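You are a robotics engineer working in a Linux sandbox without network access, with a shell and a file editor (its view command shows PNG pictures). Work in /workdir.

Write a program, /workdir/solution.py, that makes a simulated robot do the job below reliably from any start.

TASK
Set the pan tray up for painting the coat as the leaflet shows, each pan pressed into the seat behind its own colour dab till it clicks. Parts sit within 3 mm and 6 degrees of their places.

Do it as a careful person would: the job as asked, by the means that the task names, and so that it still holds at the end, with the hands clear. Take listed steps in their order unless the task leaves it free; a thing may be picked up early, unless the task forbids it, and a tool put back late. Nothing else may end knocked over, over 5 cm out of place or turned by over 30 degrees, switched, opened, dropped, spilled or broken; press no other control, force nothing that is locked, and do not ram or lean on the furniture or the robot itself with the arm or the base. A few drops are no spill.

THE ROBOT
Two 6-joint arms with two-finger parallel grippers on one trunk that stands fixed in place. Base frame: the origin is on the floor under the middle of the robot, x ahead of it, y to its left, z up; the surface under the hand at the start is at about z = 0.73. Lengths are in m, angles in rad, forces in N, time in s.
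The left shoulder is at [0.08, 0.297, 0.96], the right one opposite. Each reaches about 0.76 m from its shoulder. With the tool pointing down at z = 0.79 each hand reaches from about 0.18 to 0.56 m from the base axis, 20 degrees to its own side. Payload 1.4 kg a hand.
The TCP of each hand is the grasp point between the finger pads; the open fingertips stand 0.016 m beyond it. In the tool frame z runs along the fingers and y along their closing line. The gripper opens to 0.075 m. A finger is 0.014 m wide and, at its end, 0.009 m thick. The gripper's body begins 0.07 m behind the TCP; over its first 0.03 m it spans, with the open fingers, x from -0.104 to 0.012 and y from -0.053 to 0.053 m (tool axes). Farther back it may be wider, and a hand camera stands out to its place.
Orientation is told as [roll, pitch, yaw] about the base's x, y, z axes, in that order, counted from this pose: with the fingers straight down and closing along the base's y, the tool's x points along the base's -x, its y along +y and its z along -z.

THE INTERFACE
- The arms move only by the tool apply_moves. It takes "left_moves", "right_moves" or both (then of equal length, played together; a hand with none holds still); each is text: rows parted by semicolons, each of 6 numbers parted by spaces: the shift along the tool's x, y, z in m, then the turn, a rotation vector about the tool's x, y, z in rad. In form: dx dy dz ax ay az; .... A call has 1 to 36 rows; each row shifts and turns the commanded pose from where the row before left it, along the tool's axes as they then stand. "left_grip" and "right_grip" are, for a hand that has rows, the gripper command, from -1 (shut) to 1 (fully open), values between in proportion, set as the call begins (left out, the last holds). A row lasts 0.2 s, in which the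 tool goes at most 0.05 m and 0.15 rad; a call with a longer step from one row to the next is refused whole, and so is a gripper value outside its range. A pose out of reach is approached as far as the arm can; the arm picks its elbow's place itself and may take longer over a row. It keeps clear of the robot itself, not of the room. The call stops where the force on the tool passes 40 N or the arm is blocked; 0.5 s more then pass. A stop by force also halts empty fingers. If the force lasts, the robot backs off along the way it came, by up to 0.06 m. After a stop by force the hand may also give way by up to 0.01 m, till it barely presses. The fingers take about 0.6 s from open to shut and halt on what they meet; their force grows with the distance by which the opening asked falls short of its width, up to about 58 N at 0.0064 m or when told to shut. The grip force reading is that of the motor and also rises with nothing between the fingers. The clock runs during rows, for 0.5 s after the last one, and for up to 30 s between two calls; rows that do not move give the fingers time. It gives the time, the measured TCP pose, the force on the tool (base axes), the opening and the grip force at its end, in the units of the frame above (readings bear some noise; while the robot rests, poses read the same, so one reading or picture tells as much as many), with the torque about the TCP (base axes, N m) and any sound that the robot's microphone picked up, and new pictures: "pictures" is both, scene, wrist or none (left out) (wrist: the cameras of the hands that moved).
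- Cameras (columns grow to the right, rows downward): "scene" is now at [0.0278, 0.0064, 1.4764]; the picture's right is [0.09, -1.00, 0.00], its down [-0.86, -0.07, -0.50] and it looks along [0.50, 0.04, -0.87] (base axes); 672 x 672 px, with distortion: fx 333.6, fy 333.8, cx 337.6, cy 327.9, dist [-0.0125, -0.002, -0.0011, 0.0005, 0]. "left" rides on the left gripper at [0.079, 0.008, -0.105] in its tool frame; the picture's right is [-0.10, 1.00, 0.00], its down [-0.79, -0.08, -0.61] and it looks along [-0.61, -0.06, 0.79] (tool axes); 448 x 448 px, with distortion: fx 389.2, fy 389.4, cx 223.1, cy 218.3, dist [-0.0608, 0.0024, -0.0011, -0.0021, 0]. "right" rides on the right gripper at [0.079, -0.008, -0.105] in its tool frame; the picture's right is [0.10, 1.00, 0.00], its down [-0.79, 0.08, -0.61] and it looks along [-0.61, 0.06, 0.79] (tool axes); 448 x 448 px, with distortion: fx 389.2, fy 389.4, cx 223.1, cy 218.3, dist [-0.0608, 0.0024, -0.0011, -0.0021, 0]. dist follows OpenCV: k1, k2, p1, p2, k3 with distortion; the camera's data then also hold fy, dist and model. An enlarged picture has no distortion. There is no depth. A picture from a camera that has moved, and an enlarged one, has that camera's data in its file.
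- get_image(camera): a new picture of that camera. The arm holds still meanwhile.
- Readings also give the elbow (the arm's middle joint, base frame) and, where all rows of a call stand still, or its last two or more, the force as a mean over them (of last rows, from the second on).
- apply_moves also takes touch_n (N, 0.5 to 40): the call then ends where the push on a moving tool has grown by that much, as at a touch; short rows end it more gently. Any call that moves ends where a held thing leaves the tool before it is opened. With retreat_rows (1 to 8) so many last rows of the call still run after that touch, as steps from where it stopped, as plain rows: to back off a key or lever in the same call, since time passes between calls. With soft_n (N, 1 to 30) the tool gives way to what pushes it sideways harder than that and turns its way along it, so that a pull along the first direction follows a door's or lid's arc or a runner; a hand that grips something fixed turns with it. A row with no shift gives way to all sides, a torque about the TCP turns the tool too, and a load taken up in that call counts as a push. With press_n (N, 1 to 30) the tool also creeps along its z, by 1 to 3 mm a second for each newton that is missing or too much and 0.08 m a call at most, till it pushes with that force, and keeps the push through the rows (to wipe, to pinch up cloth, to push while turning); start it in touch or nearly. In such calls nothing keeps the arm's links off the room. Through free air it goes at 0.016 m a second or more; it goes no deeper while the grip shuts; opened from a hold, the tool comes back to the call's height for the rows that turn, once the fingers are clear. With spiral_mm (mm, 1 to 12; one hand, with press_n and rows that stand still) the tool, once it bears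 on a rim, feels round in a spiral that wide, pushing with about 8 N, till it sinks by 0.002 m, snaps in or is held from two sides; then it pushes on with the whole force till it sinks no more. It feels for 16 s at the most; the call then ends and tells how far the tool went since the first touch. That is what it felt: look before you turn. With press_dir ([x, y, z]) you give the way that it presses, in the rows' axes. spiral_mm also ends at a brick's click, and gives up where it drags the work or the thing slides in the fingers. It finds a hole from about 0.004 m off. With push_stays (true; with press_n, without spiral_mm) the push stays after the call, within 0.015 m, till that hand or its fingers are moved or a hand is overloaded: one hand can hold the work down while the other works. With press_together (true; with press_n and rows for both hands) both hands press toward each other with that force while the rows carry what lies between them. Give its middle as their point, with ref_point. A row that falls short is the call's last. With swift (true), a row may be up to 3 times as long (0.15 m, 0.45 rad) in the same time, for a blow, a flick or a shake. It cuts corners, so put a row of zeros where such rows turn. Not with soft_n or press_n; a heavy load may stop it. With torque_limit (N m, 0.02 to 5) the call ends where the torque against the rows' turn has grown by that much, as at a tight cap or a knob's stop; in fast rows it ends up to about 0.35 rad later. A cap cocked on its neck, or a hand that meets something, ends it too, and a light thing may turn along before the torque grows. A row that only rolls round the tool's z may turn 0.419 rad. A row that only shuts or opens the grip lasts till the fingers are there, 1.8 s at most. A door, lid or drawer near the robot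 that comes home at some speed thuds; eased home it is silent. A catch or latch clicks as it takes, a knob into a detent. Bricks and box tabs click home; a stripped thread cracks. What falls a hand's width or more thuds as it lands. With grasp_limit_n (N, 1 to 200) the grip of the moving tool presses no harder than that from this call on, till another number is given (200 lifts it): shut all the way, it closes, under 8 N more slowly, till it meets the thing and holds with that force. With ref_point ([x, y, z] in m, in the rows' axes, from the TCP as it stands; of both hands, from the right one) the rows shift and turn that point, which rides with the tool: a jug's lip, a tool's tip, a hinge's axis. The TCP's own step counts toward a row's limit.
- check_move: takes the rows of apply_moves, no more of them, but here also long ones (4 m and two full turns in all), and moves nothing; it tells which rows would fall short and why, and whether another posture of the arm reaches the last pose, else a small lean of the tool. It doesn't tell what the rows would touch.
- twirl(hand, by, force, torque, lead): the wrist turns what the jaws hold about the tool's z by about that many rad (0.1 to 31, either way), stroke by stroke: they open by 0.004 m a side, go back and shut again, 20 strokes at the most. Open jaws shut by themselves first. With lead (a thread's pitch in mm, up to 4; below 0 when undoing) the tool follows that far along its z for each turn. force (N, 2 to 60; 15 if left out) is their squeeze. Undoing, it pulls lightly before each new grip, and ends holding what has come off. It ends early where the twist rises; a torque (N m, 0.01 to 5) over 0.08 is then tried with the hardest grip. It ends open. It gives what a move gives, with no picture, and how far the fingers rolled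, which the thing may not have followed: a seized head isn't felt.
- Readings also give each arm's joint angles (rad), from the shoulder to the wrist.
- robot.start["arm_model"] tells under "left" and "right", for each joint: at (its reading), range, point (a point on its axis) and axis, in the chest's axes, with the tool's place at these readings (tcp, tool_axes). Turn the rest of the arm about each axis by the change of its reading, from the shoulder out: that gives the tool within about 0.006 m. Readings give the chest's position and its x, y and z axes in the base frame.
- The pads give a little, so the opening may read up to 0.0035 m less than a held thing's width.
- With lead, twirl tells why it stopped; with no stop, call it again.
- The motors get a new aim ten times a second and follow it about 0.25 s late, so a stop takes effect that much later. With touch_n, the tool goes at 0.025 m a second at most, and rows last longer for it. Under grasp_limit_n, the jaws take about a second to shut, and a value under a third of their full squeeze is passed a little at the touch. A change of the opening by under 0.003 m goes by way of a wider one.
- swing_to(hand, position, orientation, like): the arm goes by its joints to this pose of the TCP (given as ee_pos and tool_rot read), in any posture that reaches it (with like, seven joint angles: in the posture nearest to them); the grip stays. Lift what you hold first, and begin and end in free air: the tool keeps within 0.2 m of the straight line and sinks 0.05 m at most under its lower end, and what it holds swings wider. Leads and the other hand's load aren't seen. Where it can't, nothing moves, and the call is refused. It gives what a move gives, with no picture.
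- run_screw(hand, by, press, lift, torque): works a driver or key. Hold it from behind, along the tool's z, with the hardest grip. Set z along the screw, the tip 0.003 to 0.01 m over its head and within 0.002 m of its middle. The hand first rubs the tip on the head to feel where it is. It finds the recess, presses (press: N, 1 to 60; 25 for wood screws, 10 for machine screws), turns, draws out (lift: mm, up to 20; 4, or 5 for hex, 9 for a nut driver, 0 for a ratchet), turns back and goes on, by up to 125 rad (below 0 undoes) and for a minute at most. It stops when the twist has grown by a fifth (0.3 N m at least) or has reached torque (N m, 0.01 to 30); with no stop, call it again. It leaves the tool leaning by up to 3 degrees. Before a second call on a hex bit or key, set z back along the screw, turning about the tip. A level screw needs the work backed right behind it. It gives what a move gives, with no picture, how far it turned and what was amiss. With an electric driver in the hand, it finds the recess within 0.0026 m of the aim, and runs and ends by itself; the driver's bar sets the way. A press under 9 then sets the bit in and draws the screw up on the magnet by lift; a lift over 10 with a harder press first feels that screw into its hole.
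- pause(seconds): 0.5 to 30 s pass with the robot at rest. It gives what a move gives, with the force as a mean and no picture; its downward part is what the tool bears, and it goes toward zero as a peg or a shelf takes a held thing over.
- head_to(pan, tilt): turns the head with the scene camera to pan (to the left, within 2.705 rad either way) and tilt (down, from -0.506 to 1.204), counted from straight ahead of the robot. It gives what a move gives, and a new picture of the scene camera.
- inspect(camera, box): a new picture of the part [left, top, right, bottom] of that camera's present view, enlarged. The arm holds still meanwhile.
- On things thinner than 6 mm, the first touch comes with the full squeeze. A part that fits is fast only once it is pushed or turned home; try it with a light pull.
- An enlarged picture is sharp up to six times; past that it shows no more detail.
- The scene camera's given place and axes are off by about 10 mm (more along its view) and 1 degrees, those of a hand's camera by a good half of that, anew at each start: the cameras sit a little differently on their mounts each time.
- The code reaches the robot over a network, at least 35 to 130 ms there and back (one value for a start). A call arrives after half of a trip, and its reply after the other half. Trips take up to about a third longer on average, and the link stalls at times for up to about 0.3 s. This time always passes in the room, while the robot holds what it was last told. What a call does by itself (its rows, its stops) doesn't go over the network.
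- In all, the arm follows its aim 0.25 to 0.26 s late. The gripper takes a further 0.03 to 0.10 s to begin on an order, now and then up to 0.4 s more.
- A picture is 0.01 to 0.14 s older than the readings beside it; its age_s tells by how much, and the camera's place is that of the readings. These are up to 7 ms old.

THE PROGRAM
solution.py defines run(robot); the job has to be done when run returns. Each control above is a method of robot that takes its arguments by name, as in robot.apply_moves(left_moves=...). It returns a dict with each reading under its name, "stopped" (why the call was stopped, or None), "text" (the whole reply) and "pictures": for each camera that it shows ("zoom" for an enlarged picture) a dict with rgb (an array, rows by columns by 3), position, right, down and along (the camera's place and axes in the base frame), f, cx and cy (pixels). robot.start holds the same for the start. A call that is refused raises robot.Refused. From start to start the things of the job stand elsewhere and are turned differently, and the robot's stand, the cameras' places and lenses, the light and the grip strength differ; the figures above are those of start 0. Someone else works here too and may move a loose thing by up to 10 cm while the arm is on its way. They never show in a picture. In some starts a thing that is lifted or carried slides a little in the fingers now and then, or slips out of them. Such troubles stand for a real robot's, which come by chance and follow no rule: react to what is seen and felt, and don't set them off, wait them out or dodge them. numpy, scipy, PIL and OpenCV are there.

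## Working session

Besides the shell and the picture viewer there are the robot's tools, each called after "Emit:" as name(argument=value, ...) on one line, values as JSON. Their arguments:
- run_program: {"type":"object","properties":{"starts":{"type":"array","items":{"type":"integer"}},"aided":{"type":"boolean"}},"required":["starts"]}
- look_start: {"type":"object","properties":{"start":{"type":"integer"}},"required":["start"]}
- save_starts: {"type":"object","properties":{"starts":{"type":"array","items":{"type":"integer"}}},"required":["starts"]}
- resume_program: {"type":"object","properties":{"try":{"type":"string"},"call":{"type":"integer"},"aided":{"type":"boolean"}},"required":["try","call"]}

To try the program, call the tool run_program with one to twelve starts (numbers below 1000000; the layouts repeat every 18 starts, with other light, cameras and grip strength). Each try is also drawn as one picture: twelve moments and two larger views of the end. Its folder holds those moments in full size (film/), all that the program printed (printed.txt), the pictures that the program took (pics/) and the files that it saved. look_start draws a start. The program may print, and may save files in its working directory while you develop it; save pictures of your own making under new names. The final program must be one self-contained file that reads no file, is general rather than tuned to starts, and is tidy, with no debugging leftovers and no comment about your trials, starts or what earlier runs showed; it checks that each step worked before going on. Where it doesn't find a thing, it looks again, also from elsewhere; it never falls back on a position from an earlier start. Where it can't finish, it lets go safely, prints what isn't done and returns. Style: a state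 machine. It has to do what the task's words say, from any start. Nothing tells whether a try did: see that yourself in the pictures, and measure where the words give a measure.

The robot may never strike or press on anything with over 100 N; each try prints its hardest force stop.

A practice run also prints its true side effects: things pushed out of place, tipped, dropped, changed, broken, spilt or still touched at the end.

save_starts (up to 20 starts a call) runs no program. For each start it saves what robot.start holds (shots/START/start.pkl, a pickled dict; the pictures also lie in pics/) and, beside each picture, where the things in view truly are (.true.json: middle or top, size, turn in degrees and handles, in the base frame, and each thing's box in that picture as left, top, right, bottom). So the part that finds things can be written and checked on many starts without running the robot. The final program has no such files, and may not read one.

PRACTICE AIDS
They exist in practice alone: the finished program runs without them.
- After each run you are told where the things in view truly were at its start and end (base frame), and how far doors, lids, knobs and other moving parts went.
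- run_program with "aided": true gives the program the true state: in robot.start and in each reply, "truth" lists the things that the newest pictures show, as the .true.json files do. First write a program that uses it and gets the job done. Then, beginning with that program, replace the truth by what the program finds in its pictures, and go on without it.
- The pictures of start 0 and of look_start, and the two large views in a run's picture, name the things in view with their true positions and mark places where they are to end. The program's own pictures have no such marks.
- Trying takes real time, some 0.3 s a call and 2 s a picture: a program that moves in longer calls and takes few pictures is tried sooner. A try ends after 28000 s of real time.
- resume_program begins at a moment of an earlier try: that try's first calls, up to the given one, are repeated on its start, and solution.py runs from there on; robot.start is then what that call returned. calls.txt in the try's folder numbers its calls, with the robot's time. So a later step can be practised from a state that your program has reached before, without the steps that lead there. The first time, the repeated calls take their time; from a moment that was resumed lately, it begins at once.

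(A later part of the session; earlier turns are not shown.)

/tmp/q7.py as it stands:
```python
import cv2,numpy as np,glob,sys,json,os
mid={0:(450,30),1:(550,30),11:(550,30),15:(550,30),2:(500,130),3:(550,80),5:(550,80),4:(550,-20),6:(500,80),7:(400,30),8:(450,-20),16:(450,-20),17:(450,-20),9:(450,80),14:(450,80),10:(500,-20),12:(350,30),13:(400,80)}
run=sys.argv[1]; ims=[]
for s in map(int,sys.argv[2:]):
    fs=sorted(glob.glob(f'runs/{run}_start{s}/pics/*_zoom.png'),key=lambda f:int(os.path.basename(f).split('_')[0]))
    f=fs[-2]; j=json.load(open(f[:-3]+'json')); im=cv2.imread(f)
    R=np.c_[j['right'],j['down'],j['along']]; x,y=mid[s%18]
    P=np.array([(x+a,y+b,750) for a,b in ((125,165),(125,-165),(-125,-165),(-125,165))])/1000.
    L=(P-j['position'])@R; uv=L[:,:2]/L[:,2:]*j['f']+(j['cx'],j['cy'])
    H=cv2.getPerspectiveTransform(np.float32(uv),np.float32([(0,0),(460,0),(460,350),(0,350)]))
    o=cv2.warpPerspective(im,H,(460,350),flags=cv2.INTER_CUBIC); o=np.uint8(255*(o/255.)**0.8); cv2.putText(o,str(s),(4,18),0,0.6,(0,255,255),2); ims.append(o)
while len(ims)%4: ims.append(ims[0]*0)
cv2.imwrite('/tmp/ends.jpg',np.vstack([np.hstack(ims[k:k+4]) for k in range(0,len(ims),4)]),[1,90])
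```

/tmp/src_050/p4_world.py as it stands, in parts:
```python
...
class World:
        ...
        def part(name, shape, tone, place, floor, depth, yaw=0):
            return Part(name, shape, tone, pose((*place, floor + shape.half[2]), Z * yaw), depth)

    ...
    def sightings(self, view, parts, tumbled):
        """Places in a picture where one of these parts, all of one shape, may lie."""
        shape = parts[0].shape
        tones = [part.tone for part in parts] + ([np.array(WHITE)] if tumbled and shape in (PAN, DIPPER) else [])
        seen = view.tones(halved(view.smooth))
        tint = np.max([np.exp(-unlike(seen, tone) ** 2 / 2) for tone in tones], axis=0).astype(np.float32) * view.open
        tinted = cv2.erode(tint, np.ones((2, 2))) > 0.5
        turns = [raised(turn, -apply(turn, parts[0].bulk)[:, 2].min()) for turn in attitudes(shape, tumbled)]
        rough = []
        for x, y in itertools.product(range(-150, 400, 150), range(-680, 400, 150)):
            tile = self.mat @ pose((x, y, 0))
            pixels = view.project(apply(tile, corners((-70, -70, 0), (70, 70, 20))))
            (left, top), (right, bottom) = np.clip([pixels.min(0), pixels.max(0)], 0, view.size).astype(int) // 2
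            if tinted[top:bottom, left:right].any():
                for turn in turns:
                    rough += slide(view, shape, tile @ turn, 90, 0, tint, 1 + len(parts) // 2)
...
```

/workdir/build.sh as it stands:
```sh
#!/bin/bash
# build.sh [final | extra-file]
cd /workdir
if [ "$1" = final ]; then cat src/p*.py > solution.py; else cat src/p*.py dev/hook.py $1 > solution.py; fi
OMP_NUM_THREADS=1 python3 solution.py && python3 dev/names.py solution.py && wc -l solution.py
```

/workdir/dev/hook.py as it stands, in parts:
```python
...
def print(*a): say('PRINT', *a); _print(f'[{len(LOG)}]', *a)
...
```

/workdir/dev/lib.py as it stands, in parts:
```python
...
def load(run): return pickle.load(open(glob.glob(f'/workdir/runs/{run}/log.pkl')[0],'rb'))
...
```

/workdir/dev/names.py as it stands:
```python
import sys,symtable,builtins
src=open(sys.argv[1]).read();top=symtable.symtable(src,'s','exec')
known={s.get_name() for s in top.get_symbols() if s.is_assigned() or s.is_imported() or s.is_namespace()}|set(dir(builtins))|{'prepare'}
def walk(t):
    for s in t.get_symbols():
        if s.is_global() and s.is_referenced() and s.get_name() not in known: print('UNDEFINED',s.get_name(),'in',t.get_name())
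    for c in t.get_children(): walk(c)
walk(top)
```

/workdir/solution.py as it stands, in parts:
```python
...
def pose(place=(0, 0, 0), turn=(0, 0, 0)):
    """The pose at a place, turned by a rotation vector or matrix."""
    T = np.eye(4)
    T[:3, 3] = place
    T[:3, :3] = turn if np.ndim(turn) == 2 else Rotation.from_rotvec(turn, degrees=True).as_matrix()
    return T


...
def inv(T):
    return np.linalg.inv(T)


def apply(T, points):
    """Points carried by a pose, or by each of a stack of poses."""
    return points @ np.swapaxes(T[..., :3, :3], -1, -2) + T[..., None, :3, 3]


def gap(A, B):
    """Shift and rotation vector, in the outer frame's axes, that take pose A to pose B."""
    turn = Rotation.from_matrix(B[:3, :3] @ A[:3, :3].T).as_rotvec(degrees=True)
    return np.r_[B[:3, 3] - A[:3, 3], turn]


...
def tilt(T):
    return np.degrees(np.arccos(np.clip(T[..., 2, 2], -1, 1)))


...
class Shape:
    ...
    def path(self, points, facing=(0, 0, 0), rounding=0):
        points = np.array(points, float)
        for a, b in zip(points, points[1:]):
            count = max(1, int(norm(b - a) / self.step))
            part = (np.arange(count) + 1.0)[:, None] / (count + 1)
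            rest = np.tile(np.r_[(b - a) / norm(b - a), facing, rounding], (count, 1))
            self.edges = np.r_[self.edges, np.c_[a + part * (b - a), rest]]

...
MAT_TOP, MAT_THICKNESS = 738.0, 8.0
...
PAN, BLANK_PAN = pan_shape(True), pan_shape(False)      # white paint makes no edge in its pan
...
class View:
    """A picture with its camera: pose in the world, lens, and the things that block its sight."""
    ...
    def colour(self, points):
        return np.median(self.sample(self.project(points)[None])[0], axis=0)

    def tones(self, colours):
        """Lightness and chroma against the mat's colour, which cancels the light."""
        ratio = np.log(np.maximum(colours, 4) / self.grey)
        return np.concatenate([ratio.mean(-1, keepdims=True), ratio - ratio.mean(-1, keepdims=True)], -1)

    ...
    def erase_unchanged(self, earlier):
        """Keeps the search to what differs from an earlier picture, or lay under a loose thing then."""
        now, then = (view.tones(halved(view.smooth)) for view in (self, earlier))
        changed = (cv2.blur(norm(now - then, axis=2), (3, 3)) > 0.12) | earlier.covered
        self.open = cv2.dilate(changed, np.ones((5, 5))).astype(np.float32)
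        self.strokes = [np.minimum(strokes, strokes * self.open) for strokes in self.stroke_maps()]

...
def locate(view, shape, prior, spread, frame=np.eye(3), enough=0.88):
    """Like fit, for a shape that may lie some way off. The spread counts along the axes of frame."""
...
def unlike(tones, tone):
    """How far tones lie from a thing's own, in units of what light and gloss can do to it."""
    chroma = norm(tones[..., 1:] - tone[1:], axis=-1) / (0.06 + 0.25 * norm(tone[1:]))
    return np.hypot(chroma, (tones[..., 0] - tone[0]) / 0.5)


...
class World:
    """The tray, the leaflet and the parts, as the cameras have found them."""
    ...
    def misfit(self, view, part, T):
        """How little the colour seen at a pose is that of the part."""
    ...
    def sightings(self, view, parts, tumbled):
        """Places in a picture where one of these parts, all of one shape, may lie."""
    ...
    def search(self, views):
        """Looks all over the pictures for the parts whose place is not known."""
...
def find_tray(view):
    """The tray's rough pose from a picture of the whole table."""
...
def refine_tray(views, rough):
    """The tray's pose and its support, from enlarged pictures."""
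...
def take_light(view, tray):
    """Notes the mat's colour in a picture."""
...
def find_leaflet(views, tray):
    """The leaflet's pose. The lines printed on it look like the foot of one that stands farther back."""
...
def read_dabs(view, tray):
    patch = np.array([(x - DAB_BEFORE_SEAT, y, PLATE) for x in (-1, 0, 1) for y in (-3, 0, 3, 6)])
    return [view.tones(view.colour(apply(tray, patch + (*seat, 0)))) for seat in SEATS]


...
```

```bash
cd /workdir; cat > /tmp/r1.py <<'E'
import sys,json,cv2,numpy as np,pickle
sys.path.insert(0,'/workdir')
import solution as S
from solution import *
np.set_printoptions(suppress=True,precision=2,linewidth=200)
d='runs/051_start197/pics/'
def pic(n):
    j=json.load(open(d+n+'.json')); j['rgb']=cv2.imread(d+n+'.png')[...,::-1].copy()
    if 'dist' in j: j['dist']=np.array(j['dist'])
    return j
mend=pose()
def zooms(ns,mat):
    vs=[]
    for n in ns:
        v=View(pic(n+'_zoom')); v.camera=mend@v.told; take_light(v,mat); vs.append(v)
    return vs
rough=find_tray(View(pic('004_scene')))
seen,sup=refine_tray(zooms(['005','006'],rough),rough)
tray=pose((*seen[:2,3],MAT_TOP),Z*gap(pose(),seen)[5]); mend=tray@inv(seen)
vs=zooms(['007','009'],tray)
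w=World(tray,find_leaflet(vs,tray),read_dabs(vs[0],tray)); w.search(vs)
print(tray[:3,3]); 
for p in w.parts: print(p.name,None if p.T is None else p.T[:3,3],p.tone)
for p in w.parts[:3]: p.home=True;p.T=p.goal
red=w.parts[3]
for ns in (['135','136'],['141','142'],['243','244']):
    vs=zooms(ns,tray); v=vs[0]
    for k in (1,):
        red.T=None
        f=w.sightings(v,[red],False)
        for q,_,T in sorted(f,key=lambda i:-i[0])[:6]:
            sp=apply(T,PAN.skin); print(ns,'q',round(q,2),T[:3,3],'tilt',round(tilt(T)),'misfit',round(w.misfit(v,red,T),2),v.tones(v.colour(sp)))
E
time OMP_NUM_THREADS=1 python3 /tmp/r1.py; python3 -c "
import json;print(json.load(open('/workdir/runs/051_start197/pics/139_right.json')))"
```

```text
[454.58 -14.8  738.  ]
pan 1 of the back row [470.68 289.66 745.05] [ 1.01  0.    0.02 -0.02]
pan 2 of the back row [322.   172.1  745.01] [ 0.31  0.66  0.52 -1.17]
pan 3 of the back row [402.52 218.03 744.99] [ 0.01  0.85  0.12 -0.96]
pan 4 of the back row [395.84 288.82 745.  ] [-0.16  0.89 -0.53 -0.36]
pan 5 of the back row [396.87 172.97 745.  ] [ 0.66  0.24 -0.25  0.  ]
pan 1 of the front row [471.96 173.81 745.02] [ 0.24  0.08 -0.44  0.35]
pan 2 of the front row [321.47 230.05 744.99] [ 0.1  -0.45 -0.15  0.6 ]
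pan 3 of the front row [302.03 271.78 745.03] [ 0.03  0.1   0.31 -0.42]
pan 4 of the front row [546.02 290.54 745.01] [-0.24  0.38 -0.03 -0.35]
pan 5 of the front row [471.41 231.75 744.99] [-0.65  0.02 -0.01 -0.02]
back dipper [ 534.97 -326.18  753.02] [-0.2   0.04  0.01 -0.05]
front dipper [ 464.18 -357.79  752.98] [-0.2   0.04  0.01 -0.05]
mixing dish [ 672.19 -309.99  738.99] [ 0.1  -0.15  0.1   0.05]
brush rest [ 333.77 -145.09  749.99] [-0.8   0.03  0.   -0.03]
blue brush [ 332.23 -267.21  751.04] [-0.3  -0.3  -0.14  0.44]
yellow brush [ 392.23 -266.84  751.19] [ 0.15  0.75  0.42 -1.17]
['135', '136'] q 0.91 [518.86  19.6  759.46] tilt 0 misfit 2.73 [ 0.05  0.86  0.12 -0.98]
['135', '136'] q 0.91 [518.84  19.58 759.48] tilt 0 misfit 2.73 [ 0.05  0.86  0.12 -0.98]
['135', '136'] q 0.9 [518.84  19.62 759.49] tilt 0 misfit 2.73 [ 0.05  0.86  0.12 -0.98]
['135', '136'] q 0.85 [518.47  19.53 759.47] tilt 1 misfit 2.76 [ 0.05  0.87  0.12 -0.99]
['135', '136'] q 0.74 [511.45 -54.4  759.48] tilt 3 misfit 3.87 [ 0.91  0.02  0.03 -0.05]
['135', '136'] q 0.63 [522.56  61.45 759.5 ] tilt 0 misfit 3.77 [ 0.49  0.54  0.42 -0.96]
['141', '142'] q 0.91 [518.85  19.49 759.48] tilt 0 misfit 2.7 [ 0.05  0.86  0.11 -0.97]
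['141', '142'] q 0.91 [518.87  19.51 759.45] tilt 0 misfit 2.7 [ 0.05  0.86  0.11 -0.97]
['141', '142'] q 0.86 [518.8   19.55 759.47] tilt 0 misfit 2.7 [ 0.05  0.86  0.11 -0.97]
['141', '142'] q 0.83 [518.94  19.09 759.48] tilt 0 misfit 2.71 [ 0.05  0.86  0.11 -0.97]
['141', '142'] q 0.7 [510.63 -54.51 759.49] tilt 3 misfit 3.89 [ 0.92  0.02  0.03 -0.04]
['141', '142'] q 0.61 [522.44  63.31 759.5 ] tilt 0 misfit 3.8 [ 0.49  0.55  0.43 -0.97]
['243', '244'] q 0.91 [518.85  19.59 759.48] tilt 0 misfit 2.69 [ 0.05  0.86  0.11 -0.97]
['243', '244'] q 0.91 [518.86  19.6  759.46] tilt 0 misfit 2.69 [ 0.05  0.86  0.11 -0.97]
['243', '244'] q 0.84 [518.69  19.54 759.48] tilt 0 misfit 2.68 [ 0.05  0.86  0.11 -0.97]
['243', '244'] q 0.8 [518.59  18.69 759.47] tilt 0 misfit 2.65 [ 0.06  0.85  0.1  -0.95]
['243', '244'] q 0.71 [510.48 -54.38 759.52] tilt 3 misfit 3.88 [ 0.92  0.02  0.02 -0.04]
['243', '244'] q 0.63 [522.58  61.44 759.5 ] tilt 0 misfit 3.76 [ 0.49  0.54  0.42 -0.96]
{'position': [0.303, -0.0488, 0.8729], 'right': [-0.9923, -0.0852, -0.0896], 'down': [-0.1198, 0.4815, 0.8683], 'along': [-0.0309, 0.8723, -0.488], 'f': 389.2, 'cx': 223.1, 'cy': 218.3, 'fy': 389.4, 'dist': [-0.0608, 0.0024, -0.0011, -0.0021, 0], 'model': 'radial', 'age_s': 0.109}
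real	1m18.357s
user	1m6.133s
sys	0m2.888s
```

```bash
cd /workdir; cat > /tmp/r2.py <<'E'
import sys,json,cv2,numpy as np,pickle
sys.path.insert(0,'/workdir')
from solution import *
np.set_printoptions(suppress=True,precision=2,linewidth=200)
d='runs/051_start197/pics/'
def pic(n):
    j=json.load(open(d+n+'.json')); j['rgb']=cv2.imread(d+n+'.png')[...,::-1].copy()
    if 'dist' in j: j['dist']=np.array(j['dist'])
    return j
mend=pose()
def zooms(ns,mat):
    vs=[]
    for n in ns:
        v=View(pic(n+'_zoom')); v.camera=mend@v.told; take_light(v,mat); vs.append(v)
    return vs
rough=find_tray(View(pic('004_scene')))
seen,sup=refine_tray(zooms(['005','006'],rough),rough)
tray=pose((*seen[:2,3],MAT_TOP),Z*gap(pose(),seen)[5]); mend=tray@inv(seen)
vs=zooms(['007','009'],tray); dabs=read_dabs(vs[0],tray)
pickle.dump((tray,mend,dabs),open('/tmp/w197.pkl','wb'))
red=dabs[3]; print('dab',red,'pink',dabs[4], 'grey',vs[0].grey)
for n in ('135','141','243','293','335'):
    v=zooms([n],tray)[0]
    best=max((locate(v,PAN,pose((300,y,745),Z*a),(8,8,0.3,1,1,10))[:2] for y in (30,45,60) for a in (0,-30)),key=lambda r:r[1])
    T=best[0]; c=v.colour(apply(T,PAN.skin)); t=v.tones(c)
    print(n,T[:3,3],round(best[1],2),c,v.grey,t,'misfit red',round(unlike(t,red),2),'all',np.array([unlike(t,x) for x in dabs]))
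    near=apply(T,np.array([(x,y,-7) for x in (-25,0,25) for y in (-25,25)])); print('   mat near',v.colour(near))
E
time OMP_NUM_THREADS=1 python3 /tmp/r2.py
```

```text
dab [-0.16  0.89 -0.53 -0.36] pink [ 0.66  0.24 -0.25  0.  ] grey [86.52 80.84 81.4 ]
135 [306.05  66.37 745.01] 0.99 [181.78  68.14  76.08] [85.88 80.1  81.07] [ 0.17  0.57 -0.34 -0.24] misfit red 1.34 all [10.59  3.03  2.37  1.34  3.05  3.85  5.32  4.29  2.15 10.29]
   mat near [77.29 72.76 73.06]
141 [316.84  38.24 745.01] 1.0 [186.52  68.29  76.56] [86.   80.26 80.72] [ 0.19  0.59 -0.35 -0.24] misfit red 1.31 all [10.82  3.05  2.38  1.31  3.13  3.89  5.37  4.37  2.24 10.54]
   mat near [79.38 73.92 74.79]
243 [316.85  38.33 745.01] 1.0 [185.93  68.59  76.74] [85.93 80.67 80.75] [ 0.19  0.59 -0.35 -0.24] misfit red 1.32 all [10.79  3.05  2.39  1.32  3.11  3.88  5.36  4.37  2.24 10.51]
   mat near [78.98 74.24 75.19]
293 [303.15  61.99 745.01] 0.98 [182.08  68.4   76.41] [86.25 80.52 81.11] [ 0.17  0.57 -0.34 -0.23] misfit red 1.35 all [10.55  3.04  2.38  1.35  3.02  3.83  5.3   4.29  2.16 10.26]
   mat near [82.77 78.22 79.  ]
335 [303.15  62.08 745.01] 0.98 [181.74  68.88  76.71] [86.31 80.74 81.26] [ 0.18  0.57 -0.33 -0.23] misfit red 1.36 all [10.48  3.04  2.38  1.36  2.99  3.82  5.29  4.27  2.14 10.18]
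   mat near [78.53 73.86 73.81]
real	0m23.115s
user	0m19.655s
sys	0m0.886s
```

```bash
cd /workdir; cp -r src /tmp/src_051; python3 - <<'E'
p='/workdir/src/p4_world.py'; s=open(p).read()
old="        tinted = cv2.erode(tint, np.ones((2, 2))) > 0.5\n"
new="        least = 0.2 if any(part.tries for part in parts) else 0.5       # gloss can wash a colour out\n        tinted = cv2.erode(tint, np.ones((2, 2))) > least\n"
assert s.count(old)==1
open(p,'w').write(s.replace(old,new))
E
mkdir -p /tmp/new; cat src/p*.py > /tmp/new/solution.py
cat > /tmp/r3.py <<'E'
import sys,json,cv2,numpy as np,pickle,time
sys.path.insert(0,sys.argv[1])
from solution import *
np.set_printoptions(suppress=True,precision=2,linewidth=200)
d='/workdir/runs/051_start197/pics/'
def pic(n):
    j=json.load(open(d+n+'.json')); j['rgb']=cv2.imread(d+n+'.png')[...,::-1].copy()
    if 'dist' in j: j['dist']=np.array(j['dist'])
    return j
tray,mend,dabs=pickle.load(open('/tmp/w197.pkl','rb'))
def zooms(ns,mat):
    vs=[]
    for n in ns:
        v=View(pic(n+'_zoom')); v.camera=mend@v.told; take_light(v,mat); vs.append(v)
    return vs
back=zooms(['007','009'],tray)
w=World(tray,find_leaflet(back,tray),dabs); w.search(back)
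for p in w.parts[:3]: p.home=p.clicked=True;p.T=p.goal
red=w.parts[3]
for ns,erase in ((['141','142'],True),(['141','142'],False),(['293','294'],True)):
    vs=zooms(ns,tray); red.T=None; red.tries=1; red.sought=[np.array([306,66.])] if ns[0]=='141' else []
    if erase:
        for v,e in zip(vs,back): v.erase_unchanged(e)
    t=time.process_time(); w.search(vs)
    print(sys.argv[1],ns,erase,None if red.T is None else (red.T[:3,3],round(tilt(red.T))),round(time.process_time()-t,1),'s',flush=True)
E
cd /tmp; (OMP_NUM_THREADS=1 python3 /tmp/r3.py /tmp/new & OMP_NUM_THREADS=1 python3 /tmp/r3.py /workdir; wait); nproc
cd /workdir; for r in runs/045_* runs/050_* runs/051_*; do echo $r $(stat -c %y $r/pics/000_scene.png | cut -c12-19) $(stat -c %y $r/pics/004_scene.png| cut -c12-19) $(stat -c %y $r/film.png | cut -c12-19); done; stat -c %y /tmp/final_050.py solution.py
```

```text
/workdir ['141', '142'] True None 8.9 s
/tmp/new ['141', '142'] True (array([316.85,  38.23, 745.01]), 0) 11.1 s
/workdir ['141', '142'] False (array([312.98,  33.14, 749.95]), 90) 17.9 s
/tmp/new ['141', '142'] False (array([316.85,  38.23, 745.01]), 0) 18.9 s
/workdir ['293', '294'] True None 7.8 s
/tmp/new ['293', '294'] True (array([303.13,  61.99, 745.03]), 0) 10.1 s
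2
runs/045_start172 00:00:00 00:00:00
runs/045_start173 00:00:00 00:00:00 00:00:00
runs/045_start174 00:00:00 00:00:00 00:00:00
runs/045_start175 00:00:00 00:00:00 00:00:00
runs/045_start176 00:00:00 00:00:00 00:00:00
runs/045_start177 00:00:00 00:00:00
runs/045_start178 00:00:00 00:00:00 00:00:00
runs/045_start179 00:00:00 00:00:00 00:00:00
runs/045_start180 00:00:00 00:00:00 00:00:00
runs/045_start181 00:00:00 00:00:00 00:00:00
runs/045_start182 00:00:00 00:00:00 00:00:00
runs/045_start183 00:00:00 00:00:00
runs/050_start184 00:00:00 00:00:00
runs/050_start185 00:00:00 00:00:00 00:00:00
runs/050_start186 00:00:00 00:00:00 00:00:00
runs/050_start187 00:00:00 00:00:00 00:00:00
runs/050_start188 00:00:00 00:00:00 00:00:00
runs/050_start189 00:00:00 00:00:00 00:00:00
runs/050_start190 00:00:00 00:00:00
runs/050_start191 00:00:00 00:00:00 00:00:00
runs/050_start192 00:00:00 00:00:00 00:00:00
runs/050_start193 00:00:00 00:00:00 00:00:00
runs/050_start194 00:00:00 00:00:00 00:00:00
runs/050_start195 00:00:00 00:00:00 00:00:00
runs/051_start196 00:00:00 00:00:00 00:00:00
runs/051_start197 00:00:00 00:00:00 00:00:00
runs/051_start198 00:00:00 00:00:00 00:00:00
runs/051_start199 00:00:00 00:00:00 00:00:00
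runs/051_start200 00:00:00 00:00:00 00:00:00
runs/051_start201 00:00:00 00:00:00
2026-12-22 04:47:13.079803108 +0000
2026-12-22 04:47:10.411803016 +0000
stat: cannot statx 'runs/045_start172/pics/004_scene.png': No such file or directory
stat: cannot statx 'runs/045_start177/pics/004_scene.png': No such file or directory
stat: cannot statx 'runs/045_start183/pics/004_scene.png': No such file or directory
stat: cannot statx 'runs/050_start184/pics/004_scene.png': No such file or directory
stat: cannot statx 'runs/050_start190/pics/004_scene.png': No such file or directory
stat: cannot statx 'runs/051_start201/pics/004_scene.png': No such file or directory
```

```bash
cd /workdir; ./build.sh final; diff solution.py /tmp/final_050.py; awk 'length>120' solution.py | wc -l; cp solution.py /tmp/final_052.py
```

```text
1953 solution.py
809,810c809
<         least = 0.2 if any(part.tries for part in parts) else 0.5       # gloss can wash a colour out
<         tinted = cv2.erode(tint, np.ones((2, 2))) > least
---
>         tinted = cv2.erode(tint, np.ones((2, 2))) > 0.5
0
```

Emit:
run_program(starts=[202,203,204,205,206,207,208,209,214,215], aided=false)

```text
start 202: the program ran to its end; ended at 1153 s after 737 calls; force stops 0; side effects: none; picture: runs/052_start202/film.png
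truly, at the start (base frame, m): mixing dish middle [0.577, -0.28, 0.747], turned -4.0 degrees; black brush rest middle [0.408, -0.086, 0.75], turned -52.0 degrees; blue sable brush middle [0.426, -0.272, 0.751], turned 180.0 degrees; yellow sable brush middle [0.486, -0.272, 0.751], turned 180.0 degrees; olive green pan middle [0.42, 0.285, 0.745], turned -90.0 degrees; ultramarine blue pan middle [0.42, 0.227, 0.745], turned -90.0 degrees; lemon yellow pan middle [0.407, 0.17, 0.745], turned -169.0 degrees; crimson red pan middle [0.495, 0.285, 0.745], turned -90.0 degrees; chestnut orange pan middle [0.495, 0.227, 0.745], turned -90.0 degrees; rose pink pan middle [0.51, 0.162, 0.745], turned -157.0 degrees; white pan middle [0.57, 0.285, 0.745], turned -90.0 degrees; black pan middle [0.57, 0.227, 0.745], turned -90.0 degrees; violet pan middle [0.584, 0.162, 0.745], turned -49.0 degrees; umber brown pan middle [0.655, 0.269, 0.745], turned -76.0 degrees; pan tray work mat middle [0.54, -0.02, 0.742], turned -90.0 degrees; pan tray middle [0.55, -0.02, 0.755], turned -90.0 degrees
truly, at the end (base frame, m): steel dipper middle [0.619, -0.118, 0.764], turned 49.0 degrees; steel dipper middle [0.559, -0.118, 0.764], turned 112.0 degrees; mixing dish middle [0.491, -0.118, 0.758], turned 4.0 degrees; black brush rest middle [0.487, 0.032, 0.761], turned 90.0 degrees; blue sable brush middle [0.5, 0.005, 0.77], turned -1.0 degrees; yellow sable brush middle [0.472, 0.004, 0.77], turned -1.0 degrees; olive green pan middle [0.554, 0.014, 0.756], turned -91.0 degrees; ultramarine blue pan middle [0.554, 0.051, 0.756], turned -90.0 degrees; lemon yellow pan middle [0.618, 0.051, 0.756], turned -90.0 degrees; crimson red pan middle [0.618, -0.023, 0.756], turned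 90.0 degrees; chestnut orange pan middle [0.618, 0.014, 0.756], turned -90.0 degrees; rose pink pan middle [0.618, -0.06, 0.756], turned 90.0 degrees; white pan middle [0.619, 0.088, 0.756], turned -90.0 degrees; black pan middle [0.554, -0.06, 0.756], turned -90.0 degrees; violet pan middle [0.555, 0.088, 0.756], turned -90.0 degrees; umber brown pan middle [0.554, -0.023, 0.756], turned -90.0 degrees

start 203: the program ran to its end; ended at 1028 s after 610 calls; force stops 0; side effects: none; picture: runs/052_start203/film.png
truly, at the start (base frame, m): steel dipper middle [0.363, -0.085, 0.751], turned -172.0 degrees; mixing dish middle [0.586, -0.115, 0.747], turned -40.0 degrees; blue sable brush middle [0.426, -0.172, 0.751], turned -180.0 degrees; yellow sable brush middle [0.486, -0.172, 0.751], turned -180.0 degrees; olive green pan middle [0.42, 0.385, 0.745], turned -90.0 degrees; ultramarine blue pan middle [0.419, 0.336, 0.745], turned 31.0 degrees; lemon yellow pan middle [0.42, 0.269, 0.745], turned -90.0 degrees; chestnut orange pan middle [0.495, 0.327, 0.745], turned -90.0 degrees; rose pink pan middle [0.495, 0.269, 0.745], turned -90.0 degrees; white pan middle [0.57, 0.385, 0.745], turned -90.0 degrees; black pan middle [0.585, 0.322, 0.745], turned 147.0 degrees; violet pan middle [0.57, 0.269, 0.745], turned -90.0 degrees; umber brown pan middle [0.657, 0.397, 0.745], turned -26.0 degrees; pan tray work mat middle [0.54, 0.08, 0.742], turned -90.0 degrees; pan tray middle [0.55, 0.08, 0.755], turned -90.0 degrees
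truly, at the end (base frame, m): steel dipper middle [0.559, -0.018, 0.764], turned 98.0 degrees; steel dipper middle [0.619, -0.018, 0.764], turned -66.0 degrees; mixing dish middle [0.491, -0.017, 0.758], turned -11.0 degrees; black brush rest middle [0.487, 0.133, 0.761], turned -90.0 degrees; blue sable brush middle [0.501, 0.104, 0.77], turned -180.0 degrees; yellow sable brush middle [0.473, 0.104, 0.77], turned -1.0 degrees; olive green pan middle [0.554, 0.114, 0.756], turned -90.0 degrees; ultramarine blue pan middle [0.554, 0.151, 0.756], turned 90.0 degrees; lemon yellow pan middle [0.618, 0.151, 0.756], turned -90.0 degrees; crimson red pan middle [0.618, 0.077, 0.756], turned -90.0 degrees; chestnut orange pan middle [0.618, 0.114, 0.756], turned -90.0 degrees; rose pink pan middle [0.618, 0.04, 0.756], turned -90.0 degrees; white pan middle [0.618, 0.188, 0.756], turned -90.0 degrees; black pan middle [0.554, 0.04, 0.756], turned 90.0 degrees; violet pan middle [0.554, 0.188, 0.756], turned -90.0 degrees; umber brown pan middle [0.554, 0.077, 0.756], turned -90.0 degrees

start 204: the program ran to its end; ended at 993 s after 608 calls; force stops 0; side effects: none; picture: runs/052_start204/film.png
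truly, at the start (base frame, m): steel dipper middle [0.327, -0.02, 0.753], turned 159.0 degrees; steel dipper middle [0.607, -0.123, 0.753], turned 18.0 degrees; mixing dish middle [0.309, -0.178, 0.745], turned 150.0 degrees; blue sable brush middle [0.376, -0.172, 0.751], turned 180.0 degrees; yellow sable brush middle [0.436, -0.172, 0.751], turned 180.0 degrees; olive green pan middle [0.37, 0.385, 0.745], turned -90.0 degrees; ultramarine blue pan middle [0.37, 0.327, 0.745], turned -90.0 degrees; lemon yellow pan middle [0.37, 0.269, 0.745], turned -90.0 degrees; crimson red pan middle [0.445, 0.385, 0.745], turned -90.0 degrees; chestnut orange pan middle [0.445, 0.327, 0.745], turned -90.0 degrees; rose pink pan middle [0.445, 0.269, 0.745], turned -90.0 degrees; white pan middle [0.52, 0.385, 0.745], turned -90.0 degrees; black pan middle [0.533, 0.34, 0.745], turned 92.0 degrees; violet pan middle [0.53, 0.255, 0.745], turned 43.0 degrees; umber brown pan middle [0.6, 0.365, 0.745], turned 120.0 degrees; pan tray work mat middle [0.49, 0.08, 0.742], turned -90.0 degrees
truly, at the end (base frame, m): steel dipper middle [0.509, -0.018, 0.764], turned 68.0 degrees; steel dipper middle [0.569, -0.018, 0.764], turned 49.0 degrees; mixing dish middle [0.441, -0.018, 0.758], turned -144.0 degrees; black brush rest middle [0.436, 0.132, 0.761], turned -90.0 degrees; blue sable brush middle [0.45, 0.104, 0.77], turned -1.0 degrees; yellow sable brush middle [0.423, 0.104, 0.77], turned 0.0 degrees; olive green pan middle [0.504, 0.114, 0.756], turned 90.0 degrees; ultramarine blue pan middle [0.504, 0.151, 0.756], turned 90.0 degrees; lemon yellow pan middle [0.568, 0.151, 0.756], turned -90.0 degrees; crimson red pan middle [0.568, 0.077, 0.756], turned -90.0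 degrees; chestnut orange pan middle [0.568, 0.114, 0.756], turned -90.0 degrees; rose pink pan middle [0.568, 0.04, 0.756], turned -90.0 degrees; white pan middle [0.568, 0.188, 0.756], turned -90.0 degrees; black pan middle [0.504, 0.04, 0.756], turned 89.0 degrees; violet pan middle [0.504, 0.188, 0.756], turned 90.0 degrees; umber brown pan middle [0.504, 0.077, 0.756], turned 90.0 degrees
blue brush: it does not sit in its seat

start 205: the program ran to its end; ended at 883 s after 540 calls; force stops 0; side effects: none; picture: runs/052_start205/film.png
truly, at the start (base frame, m): steel dipper middle [0.498, -0.336, 0.749], turned -67.0 degrees; steel dipper middle [0.493, -0.221, 0.753], turned 47.0 degrees; mixing dish middle [0.399, -0.184, 0.747], turned 64.0 degrees; black brush rest middle [0.294, -0.34, 0.746], turned 141.0 degrees; blue sable brush middle [0.276, -0.222, 0.751], turned -180.0 degrees; yellow sable brush middle [0.336, -0.222, 0.751], turned -180.0 degrees; olive green pan middle [0.27, 0.335, 0.745], turned -90.0 degrees; ultramarine blue pan middle [0.263, 0.288, 0.745], turned 127.0 degrees; lemon yellow pan middle [0.27, 0.219, 0.745], turned -90.0 degrees; crimson red pan middle [0.345, 0.335, 0.745], turned -90.0 degrees; chestnut orange pan middle [0.345, 0.277, 0.745], turned -90.0 degrees; rose pink pan middle [0.345, 0.219, 0.745], turned -90.0 degrees; white pan middle [0.42, 0.335, 0.745], turned -90.0 degrees; black pan middle [0.42, 0.277, 0.745], turned -90.0 degrees; violet pan middle [0.42, 0.219, 0.745], turned -90.0 degrees; pan tray middle [0.4, 0.03, 0.755], turned -90.0 degrees
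truly, at the end (base frame, m): steel dipper middle [0.469, -0.068, 0.764], turned 153.0 degrees; steel dipper middle [0.408, -0.067, 0.764], turned -148.0 degrees; mixing dish middle [0.34, -0.067, 0.758], turned -57.0 degrees; black brush rest middle [0.336, 0.083, 0.761], turned 90.0 degrees; blue sable brush middle [0.35, 0.055, 0.77], turned -179.0 degrees; yellow sable brush middle [0.322, 0.054, 0.77], turned -180.0 degrees; olive green pan middle [0.404, 0.064, 0.756], turned 90.0 degrees; ultramarine blue pan middle [0.404, 0.101, 0.756], turned 90.0 degrees; lemon yellow pan middle [0.468, 0.101, 0.756], turned -90.0 degrees; crimson red pan middle [0.468, 0.027, 0.756], turned 90.0 degrees; chestnut orange pan middle [0.468, 0.064, 0.756], turned -90.0 degrees; rose pink pan middle [0.468, -0.01, 0.756], turned -90.0 degrees; white pan middle [0.468, 0.138, 0.756], turned -90.0 degrees; black pan middle [0.404, -0.01, 0.756], turned -90.0 degrees; violet pan middle [0.404, 0.138, 0.756], turned -90.0 degrees; umber brown pan middle [0.404, 0.027, 0.756], turned 90.0 degrees
yellow brush: it does not sit in its seat

start 206: the program ran to its end; ended at 1161 s after 788 calls; force stops 0; side effects: none; picture: runs/052_start206/film.png
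truly, at the start (base frame, m): steel dipper middle [0.538, -0.38, 0.75], turned -131.0 degrees; steel dipper middle [0.293, -0.107, 0.753], turned 134.0 degrees; mixing dish middle [0.276, -0.194, 0.747], turned -170.0 degrees; black brush rest middle [0.453, -0.267, 0.75], turned 48.0 degrees; blue sable brush middle [0.326, -0.272, 0.751], turned 180.0 degrees; yellow sable brush middle [0.386, -0.272, 0.751], turned 180.0 degrees; olive green pan middle [0.32, 0.285, 0.745], turned -90.0 degrees; ultramarine blue pan middle [0.34, 0.239, 0.745], turned -22.0 degrees; lemon yellow pan middle [0.32, 0.169, 0.745], turned -90.0 degrees; crimson red pan middle [0.395, 0.285, 0.745], turned -90.0 degrees; chestnut orange pan middle [0.395, 0.227, 0.745], turned -90.0 degrees; rose pink pan middle [0.395, 0.169, 0.745], turned -90.0 degrees; white pan middle [0.453, 0.285, 0.745], turned -120.0 degrees; black pan middle [0.47, 0.227, 0.745], turned -90.0 degrees; violet pan middle [0.457, 0.163, 0.745], turned -40.0 degrees; umber brown pan middle [0.545, 0.285, 0.745], turned -90.0 degrees
truly, at the end (base frame, m): steel dipper middle [0.519, -0.117, 0.764], turned 60.0 degrees; steel dipper middle [0.459, -0.119, 0.764], turned -166.0 degrees; mixing dish middle [0.391, -0.118, 0.758], turned -42.0 degrees; black brush rest middle [0.387, 0.033, 0.761], turned 90.0 degrees; blue sable brush middle [0.401, 0.004, 0.77], turned -180.0 degrees; yellow sable brush middle [0.373, 0.003, 0.77], turned -180.0 degrees; olive green pan middle [0.454, 0.014, 0.756], turned -90.0 degrees; ultramarine blue pan middle [0.454, 0.051, 0.756], turned -91.0 degrees; lemon yellow pan middle [0.518, 0.051, 0.756], turned -90.0 degrees; crimson red pan middle [0.518, -0.023, 0.756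], turned 90.0 degrees; chestnut orange pan middle [0.518, 0.014, 0.756], turned -90.0 degrees; rose pink pan middle [0.518, -0.06, 0.756], turned 91.0 degrees; white pan middle [0.518, 0.088, 0.756], turned -91.0 degrees; black pan middle [0.454, -0.06, 0.756], turned -90.0 degrees; violet pan middle [0.454, 0.088, 0.756], turned -91.0 degrees; umber brown pan middle [0.454, -0.023, 0.756], turned -90.0 degrees
yellow brush: it does not sit in its seat

start 207: the program ran to its end; ended at 1152 s after 685 calls; force stops 0; side effects: none; picture: runs/052_start207/film.png
truly, at the start (base frame, m): steel dipper middle [0.57, -0.277, 0.751], turned -136.0 degrees; steel dipper middle [0.654, -0.168, 0.745], turned -135.0 degrees; mixing dish middle [0.514, -0.134, 0.747], turned -19.0 degrees; black brush rest middle [0.482, -0.264, 0.75], turned 12.0 degrees; blue sable brush middle [0.326, -0.172, 0.751], turned -180.0 degrees; yellow sable brush middle [0.386, -0.172, 0.751], turned -180.0 degrees; olive green pan middle [0.32, 0.385, 0.745], turned -90.0 degrees; ultramarine blue pan middle [0.32, 0.327, 0.745], turned -90.0 degrees; lemon yellow pan middle [0.32, 0.269, 0.745], turned -90.0 degrees; crimson red pan middle [0.395, 0.385, 0.745], turned -90.0 degrees; chestnut orange pan middle [0.395, 0.327, 0.745], turned -90.0 degrees; rose pink pan middle [0.41, 0.282, 0.745], turned 103.0 degrees; white pan middle [0.47, 0.385, 0.745], turned -90.0 degrees; black pan middle [0.484, 0.345, 0.745], turned 83.0 degrees; violet pan middle [0.47, 0.269, 0.745], turned -90.0 degrees; umber brown pan middle [0.545, 0.385, 0.745], turned -90.0 degrees
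truly, at the end (base frame, m): steel dipper middle [0.519, -0.017, 0.764], turned -22.0 degrees; steel dipper middle [0.458, -0.017, 0.764], turned -91.0 degrees; mixing dish middle [0.39, -0.017, 0.758], turned 169.0 degrees; black brush rest middle [0.386, 0.133, 0.761], turned 90.0 degrees; blue sable brush middle [0.4, 0.104, 0.77], turned -179.0 degrees; yellow sable brush middle [0.373, 0.105, 0.77], turned -1.0 degrees; olive green pan middle [0.454, 0.114, 0.756], turned 90.0 degrees; ultramarine blue pan middle [0.454, 0.151, 0.756], turned 90.0 degrees; lemon yellow pan middle [0.518, 0.151, 0.756], turned -90.0 degrees; crimson red pan middle [0.518, 0.077, 0.756], turned 90.0 degrees; chestnut orange pan middle [0.518, 0.114, 0.756], turned 90.0 degrees; rose pink pan middle [0.518, 0.04, 0.756], turned 90.0 degrees; white pan middle [0.518, 0.188, 0.756], turned 90.0 degrees; black pan middle [0.454, 0.04, 0.756], turned -90.0 degrees; violet pan middle [0.454, 0.188, 0.756], turned -90.0 degrees; umber brown pan middle [0.454, 0.077, 0.756], turned -90.0 degrees
yellow brush: it does not sit in its seat

start 208: the program ran to its end; ended at 1357 s after 799 calls; force stops 0; side effects: none; picture: runs/052_start208/film.png
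truly, at the start (base frame, m): steel dipper middle [0.505, -0.439, 0.745], turned 32.0 degrees; mixing dish middle [0.304, -0.248, 0.744], turned -92.0 degrees; blue sable brush middle [0.376, -0.272, 0.751], turned -180.0 degrees; yellow sable brush middle [0.436, -0.272, 0.751], turned -180.0 degrees; olive green pan middle [0.37, 0.285, 0.745], turned -90.0 degrees; ultramarine blue pan middle [0.37, 0.227, 0.745], turned -90.0 degrees; lemon yellow pan middle [0.37, 0.169, 0.745], turned -90.0 degrees; crimson red pan middle [0.445, 0.285, 0.745], turned -90.0 degrees; chestnut orange pan middle [0.431, 0.218, 0.745], turned 158.0 degrees; rose pink pan middle [0.445, 0.169, 0.745], turned -90.0 degrees; white pan middle [0.52, 0.285, 0.745], turned -90.0 degrees; black pan middle [0.52, 0.227, 0.745], turned -90.0 degrees; violet pan middle [0.531, 0.179, 0.745], turned -52.0 degrees; umber brown pan middle [0.613, 0.277, 0.745], turned 38.0 degrees; pan tray middle [0.5, -0.02, 0.755], turned -90.0 degrees; pan tray work mat middle [0.49, -0.02, 0.742], turned -90.0 degrees
truly, at the end (base frame, m): steel dipper middle [0.568, -0.117, 0.764], turned 136.0 degrees; steel dipper middle [0.509, -0.118, 0.765], turned 62.0 degrees; mixing dish middle [0.441, -0.118, 0.758], turned -35.0 degrees; black brush rest middle [0.436, 0.033, 0.761], turned -90.0 degrees; blue sable brush middle [0.451, 0.005, 0.77], turned -180.0 degrees; yellow sable brush middle [0.423, 0.006, 0.77], turned -180.0 degrees; olive green pan middle [0.504, 0.014, 0.756], turned -90.0 degrees; ultramarine blue pan middle [0.504, 0.051, 0.756], turned -90.0 degrees; lemon yellow pan middle [0.568, 0.051, 0.756], turned -90.0 degrees; crimson red pan middle [0.568, -0.023, 0.756], turned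 90.0 degrees; chestnut orange pan middle [0.568, 0.014, 0.756], turned 90.0 degrees; rose pink pan middle [0.568, -0.06, 0.756], turned 90.0 degrees; white pan middle [0.568, 0.088, 0.756], turned -91.0 degrees; black pan middle [0.504, -0.06, 0.756], turned -90.0 degrees; violet pan middle [0.504, 0.088, 0.756], turned -90.0 degrees; umber brown pan middle [0.504, -0.023, 0.756], turned 90.0 degrees

start 209: the program ran to its end; ended at 970 s after 664 calls; force stops 0; side effects: none; picture: runs/052_start209/film.png
truly, at the start (base frame, m): steel dipper middle [0.355, -0.067, 0.749], turned -158.0 degrees; steel dipper middle [0.356, -0.26, 0.749], turned -42.0 degrees; mixing dish middle [0.555, -0.174, 0.747], turned -150.0 degrees; blue sable brush middle [0.426, -0.222, 0.751], turned -180.0 degrees; yellow sable brush middle [0.486, -0.222, 0.751], turned -180.0 degrees; olive green pan middle [0.42, 0.335, 0.745], turned -90.0 degrees; ultramarine blue pan middle [0.415, 0.286, 0.745], turned 160.0 degrees; lemon yellow pan middle [0.402, 0.22, 0.745], turned 152.0 degrees; crimson red pan middle [0.495, 0.335, 0.745], turned -90.0 degrees; chestnut orange pan middle [0.495, 0.277, 0.745], turned -90.0 degrees; rose pink pan middle [0.495, 0.219, 0.745], turned -90.0 degrees; white pan middle [0.559, 0.355, 0.745], turned -104.0 degrees; black pan middle [0.57, 0.277, 0.745], turned -90.0 degrees; violet pan middle [0.558, 0.229, 0.745], turned -71.0 degrees; umber brown pan middle [0.645, 0.335, 0.745], turned -90.0 degrees; pan tray work mat middle [0.54, 0.03, 0.742], turned -90.0 degrees
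truly, at the end (base frame, m): steel dipper middle [0.619, -0.068, 0.764], turned 105.0 degrees; steel dipper middle [0.559, -0.068, 0.764], turned -111.0 degrees; mixing dish middle [0.491, -0.068, 0.758], turned -154.0 degrees; black brush rest middle [0.487, 0.083, 0.761], turned 90.0 degrees; blue sable brush middle [0.501, 0.054, 0.77], turned -1.0 degrees; yellow sable brush middle [0.473, 0.055, 0.77], turned 0.0 degrees; olive green pan middle [0.554, 0.064, 0.756], turned -90.0 degrees; ultramarine blue pan middle [0.554, 0.101, 0.756], turned 90.0 degrees; lemon yellow pan middle [0.618, 0.101, 0.756], turned 90.0 degrees; crimson red pan middle [0.618, 0.027, 0.756], turned -90.0 degrees; chestnut orange pan middle [0.618, 0.064, 0.756], turned -90.0 degrees; rose pink pan middle [0.618, -0.01, 0.756], turned -90.0 degrees; white pan middle [0.618, 0.138, 0.756], turned -90.0 degrees; black pan middle [0.554, -0.01, 0.756], turned -90.0 degrees; violet pan middle [0.554, 0.138, 0.756], turned -90.0 degrees; umber brown pan middle [0.554, 0.027, 0.756], turned -91.0 degrees

start 214: the program ran to its end; ended at 974 s after 603 calls; force stops 0; side effects: none; picture: runs/052_start214/film.png
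truly, at the start (base frame, m): steel dipper middle [0.383, -0.444, 0.745], turned -27.0 degrees; mixing dish middle [0.265, -0.057, 0.746], turned -23.0 degrees; black brush rest middle [0.552, -0.455, 0.742], turned -148.0 degrees; blue sable brush middle [0.326, -0.272, 0.751], turned 180.0 degrees; yellow sable brush middle [0.386, -0.272, 0.751], turned 180.0 degrees; olive green pan middle [0.32, 0.285, 0.745], turned -90.0 degrees; ultramarine blue pan middle [0.32, 0.227, 0.745], turned -90.0 degrees; lemon yellow pan middle [0.32, 0.169, 0.745], turned -90.0 degrees; crimson red pan middle [0.395, 0.285, 0.745], turned -90.0 degrees; chestnut orange pan middle [0.412, 0.223, 0.745], turned -159.0 degrees; rose pink pan middle [0.395, 0.169, 0.745], turned -90.0 degrees; white pan middle [0.47, 0.285, 0.745], turned -90.0 degrees; black pan middle [0.482, 0.223, 0.745], turned -167.0 degrees; violet pan middle [0.47, 0.169, 0.745], turned -90.0 degrees; umber brown pan middle [0.545, 0.285, 0.745], turned -90.0 degrees; pan tray middle [0.45, -0.02, 0.755], turned -90.0 degrees
truly, at the end (base frame, m): steel dipper middle [0.518, -0.118, 0.764], turned -44.0 degrees; steel dipper middle [0.459, -0.118, 0.764], turned 30.0 degrees; mixing dish middle [0.391, -0.119, 0.758], turned 145.0 degrees; black brush rest middle [0.386, 0.032, 0.761], turned -90.0 degrees; blue sable brush middle [0.4, 0.005, 0.77], turned -179.0 degrees; yellow sable brush middle [0.372, 0.006, 0.77], turned -180.0 degrees; olive green pan middle [0.454, 0.014, 0.756], turned -91.0 degrees; ultramarine blue pan middle [0.454, 0.051, 0.756], turned -91.0 degrees; lemon yellow pan middle [0.518, 0.051, 0.756], turned -90.0 degrees; crimson red pan middle [0.518, -0.023, 0.756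], turned 90.0 degrees; chestnut orange pan middle [0.518, 0.014, 0.756], turned -90.0 degrees; rose pink pan middle [0.518, -0.06, 0.756], turned -90.0 degrees; white pan middle [0.518, 0.088, 0.756], turned -90.0 degrees; black pan middle [0.454, -0.06, 0.756], turned -90.0 degrees; violet pan middle [0.454, 0.088, 0.756], turned -90.0 degrees; umber brown pan middle [0.454, -0.023, 0.756], turned -91.0 degrees

start 215: the program ran to its end; ended at 1026 s after 623 calls; force stops 0; side effects: none; picture: runs/052_start215/film.png
truly, at the start (base frame, m): steel dipper middle [0.456, -0.363, 0.753], turned 106.0 degrees; steel dipper middle [0.527, -0.332, 0.753], turned -87.0 degrees; black brush rest middle [0.328, -0.149, 0.75], turned -167.0 degrees; blue sable brush middle [0.326, -0.272, 0.751], turned -180.0 degrees; yellow sable brush middle [0.386, -0.272, 0.751], turned -180.0 degrees; olive green pan middle [0.301, 0.269, 0.745], turned 84.0 degrees; ultramarine blue pan middle [0.32, 0.227, 0.745], turned -90.0 degrees; lemon yellow pan middle [0.32, 0.169, 0.745], turned -90.0 degrees; crimson red pan middle [0.395, 0.285, 0.745], turned -90.0 degrees; chestnut orange pan middle [0.401, 0.214, 0.745], turned 104.0 degrees; rose pink pan middle [0.395, 0.169, 0.745], turned -90.0 degrees; white pan middle [0.47, 0.285, 0.745], turned -90.0 degrees; black pan middle [0.47, 0.227, 0.745], turned -90.0 degrees; violet pan middle [0.47, 0.169, 0.745], turned -90.0 degrees; umber brown pan middle [0.545, 0.285, 0.745], turned -90.0 degrees; pan tray middle [0.45, -0.02, 0.755], turned -90.0 degrees
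truly, at the end (base frame, m): steel dipper middle [0.458, -0.117, 0.764], turned -75.0 degrees; steel dipper middle [0.519, -0.118, 0.764], turned 79.0 degrees; mixing dish middle [0.391, -0.117, 0.758], turned 101.0 degrees; black brush rest middle [0.387, 0.033, 0.761], turned 90.0 degrees; blue sable brush middle [0.401, 0.005, 0.77], turned -179.0 degrees; yellow sable brush middle [0.373, 0.005, 0.77], turned -180.0 degrees; olive green pan middle [0.454, 0.014, 0.756], turned 90.0 degrees; ultramarine blue pan middle [0.454, 0.051, 0.756], turned -90.0 degrees; lemon yellow pan middle [0.518, 0.051, 0.756], turned -90.0 degrees; crimson red pan middle [0.518, -0.023, 0.756], turned -90.0 degrees; chestnut orange pan middle [0.518, 0.014, 0.756], turned 90.0 degrees; rose pink pan middle [0.518, -0.06, 0.756], turned -90.0 degrees; white pan middle [0.518, 0.088, 0.756], turned -90.0 degrees; black pan middle [0.454, -0.06, 0.756], turned -90.0 degrees; violet pan middle [0.454, 0.088, 0.756], turned -90.0 degrees; umber brown pan middle [0.454, -0.023, 0.756], turned -90.0 degrees
```

```bash
cd /workdir; cmp solution.py /tmp/final_052.py && echo same; python3 /tmp/q7.py 052 202 203 204 205 206 207 208 209 214 215; grep -H . runs/052_*/printed.txt
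```

```text
same
runs/052_start204/printed.txt:blue brush: it does not sit in its seat
runs/052_start205/printed.txt:yellow brush: it does not sit in its seat
runs/052_start206/printed.txt:yellow brush: it does not sit in its seat
runs/052_start207/printed.txt:yellow brush: it does not sit in its seat
```

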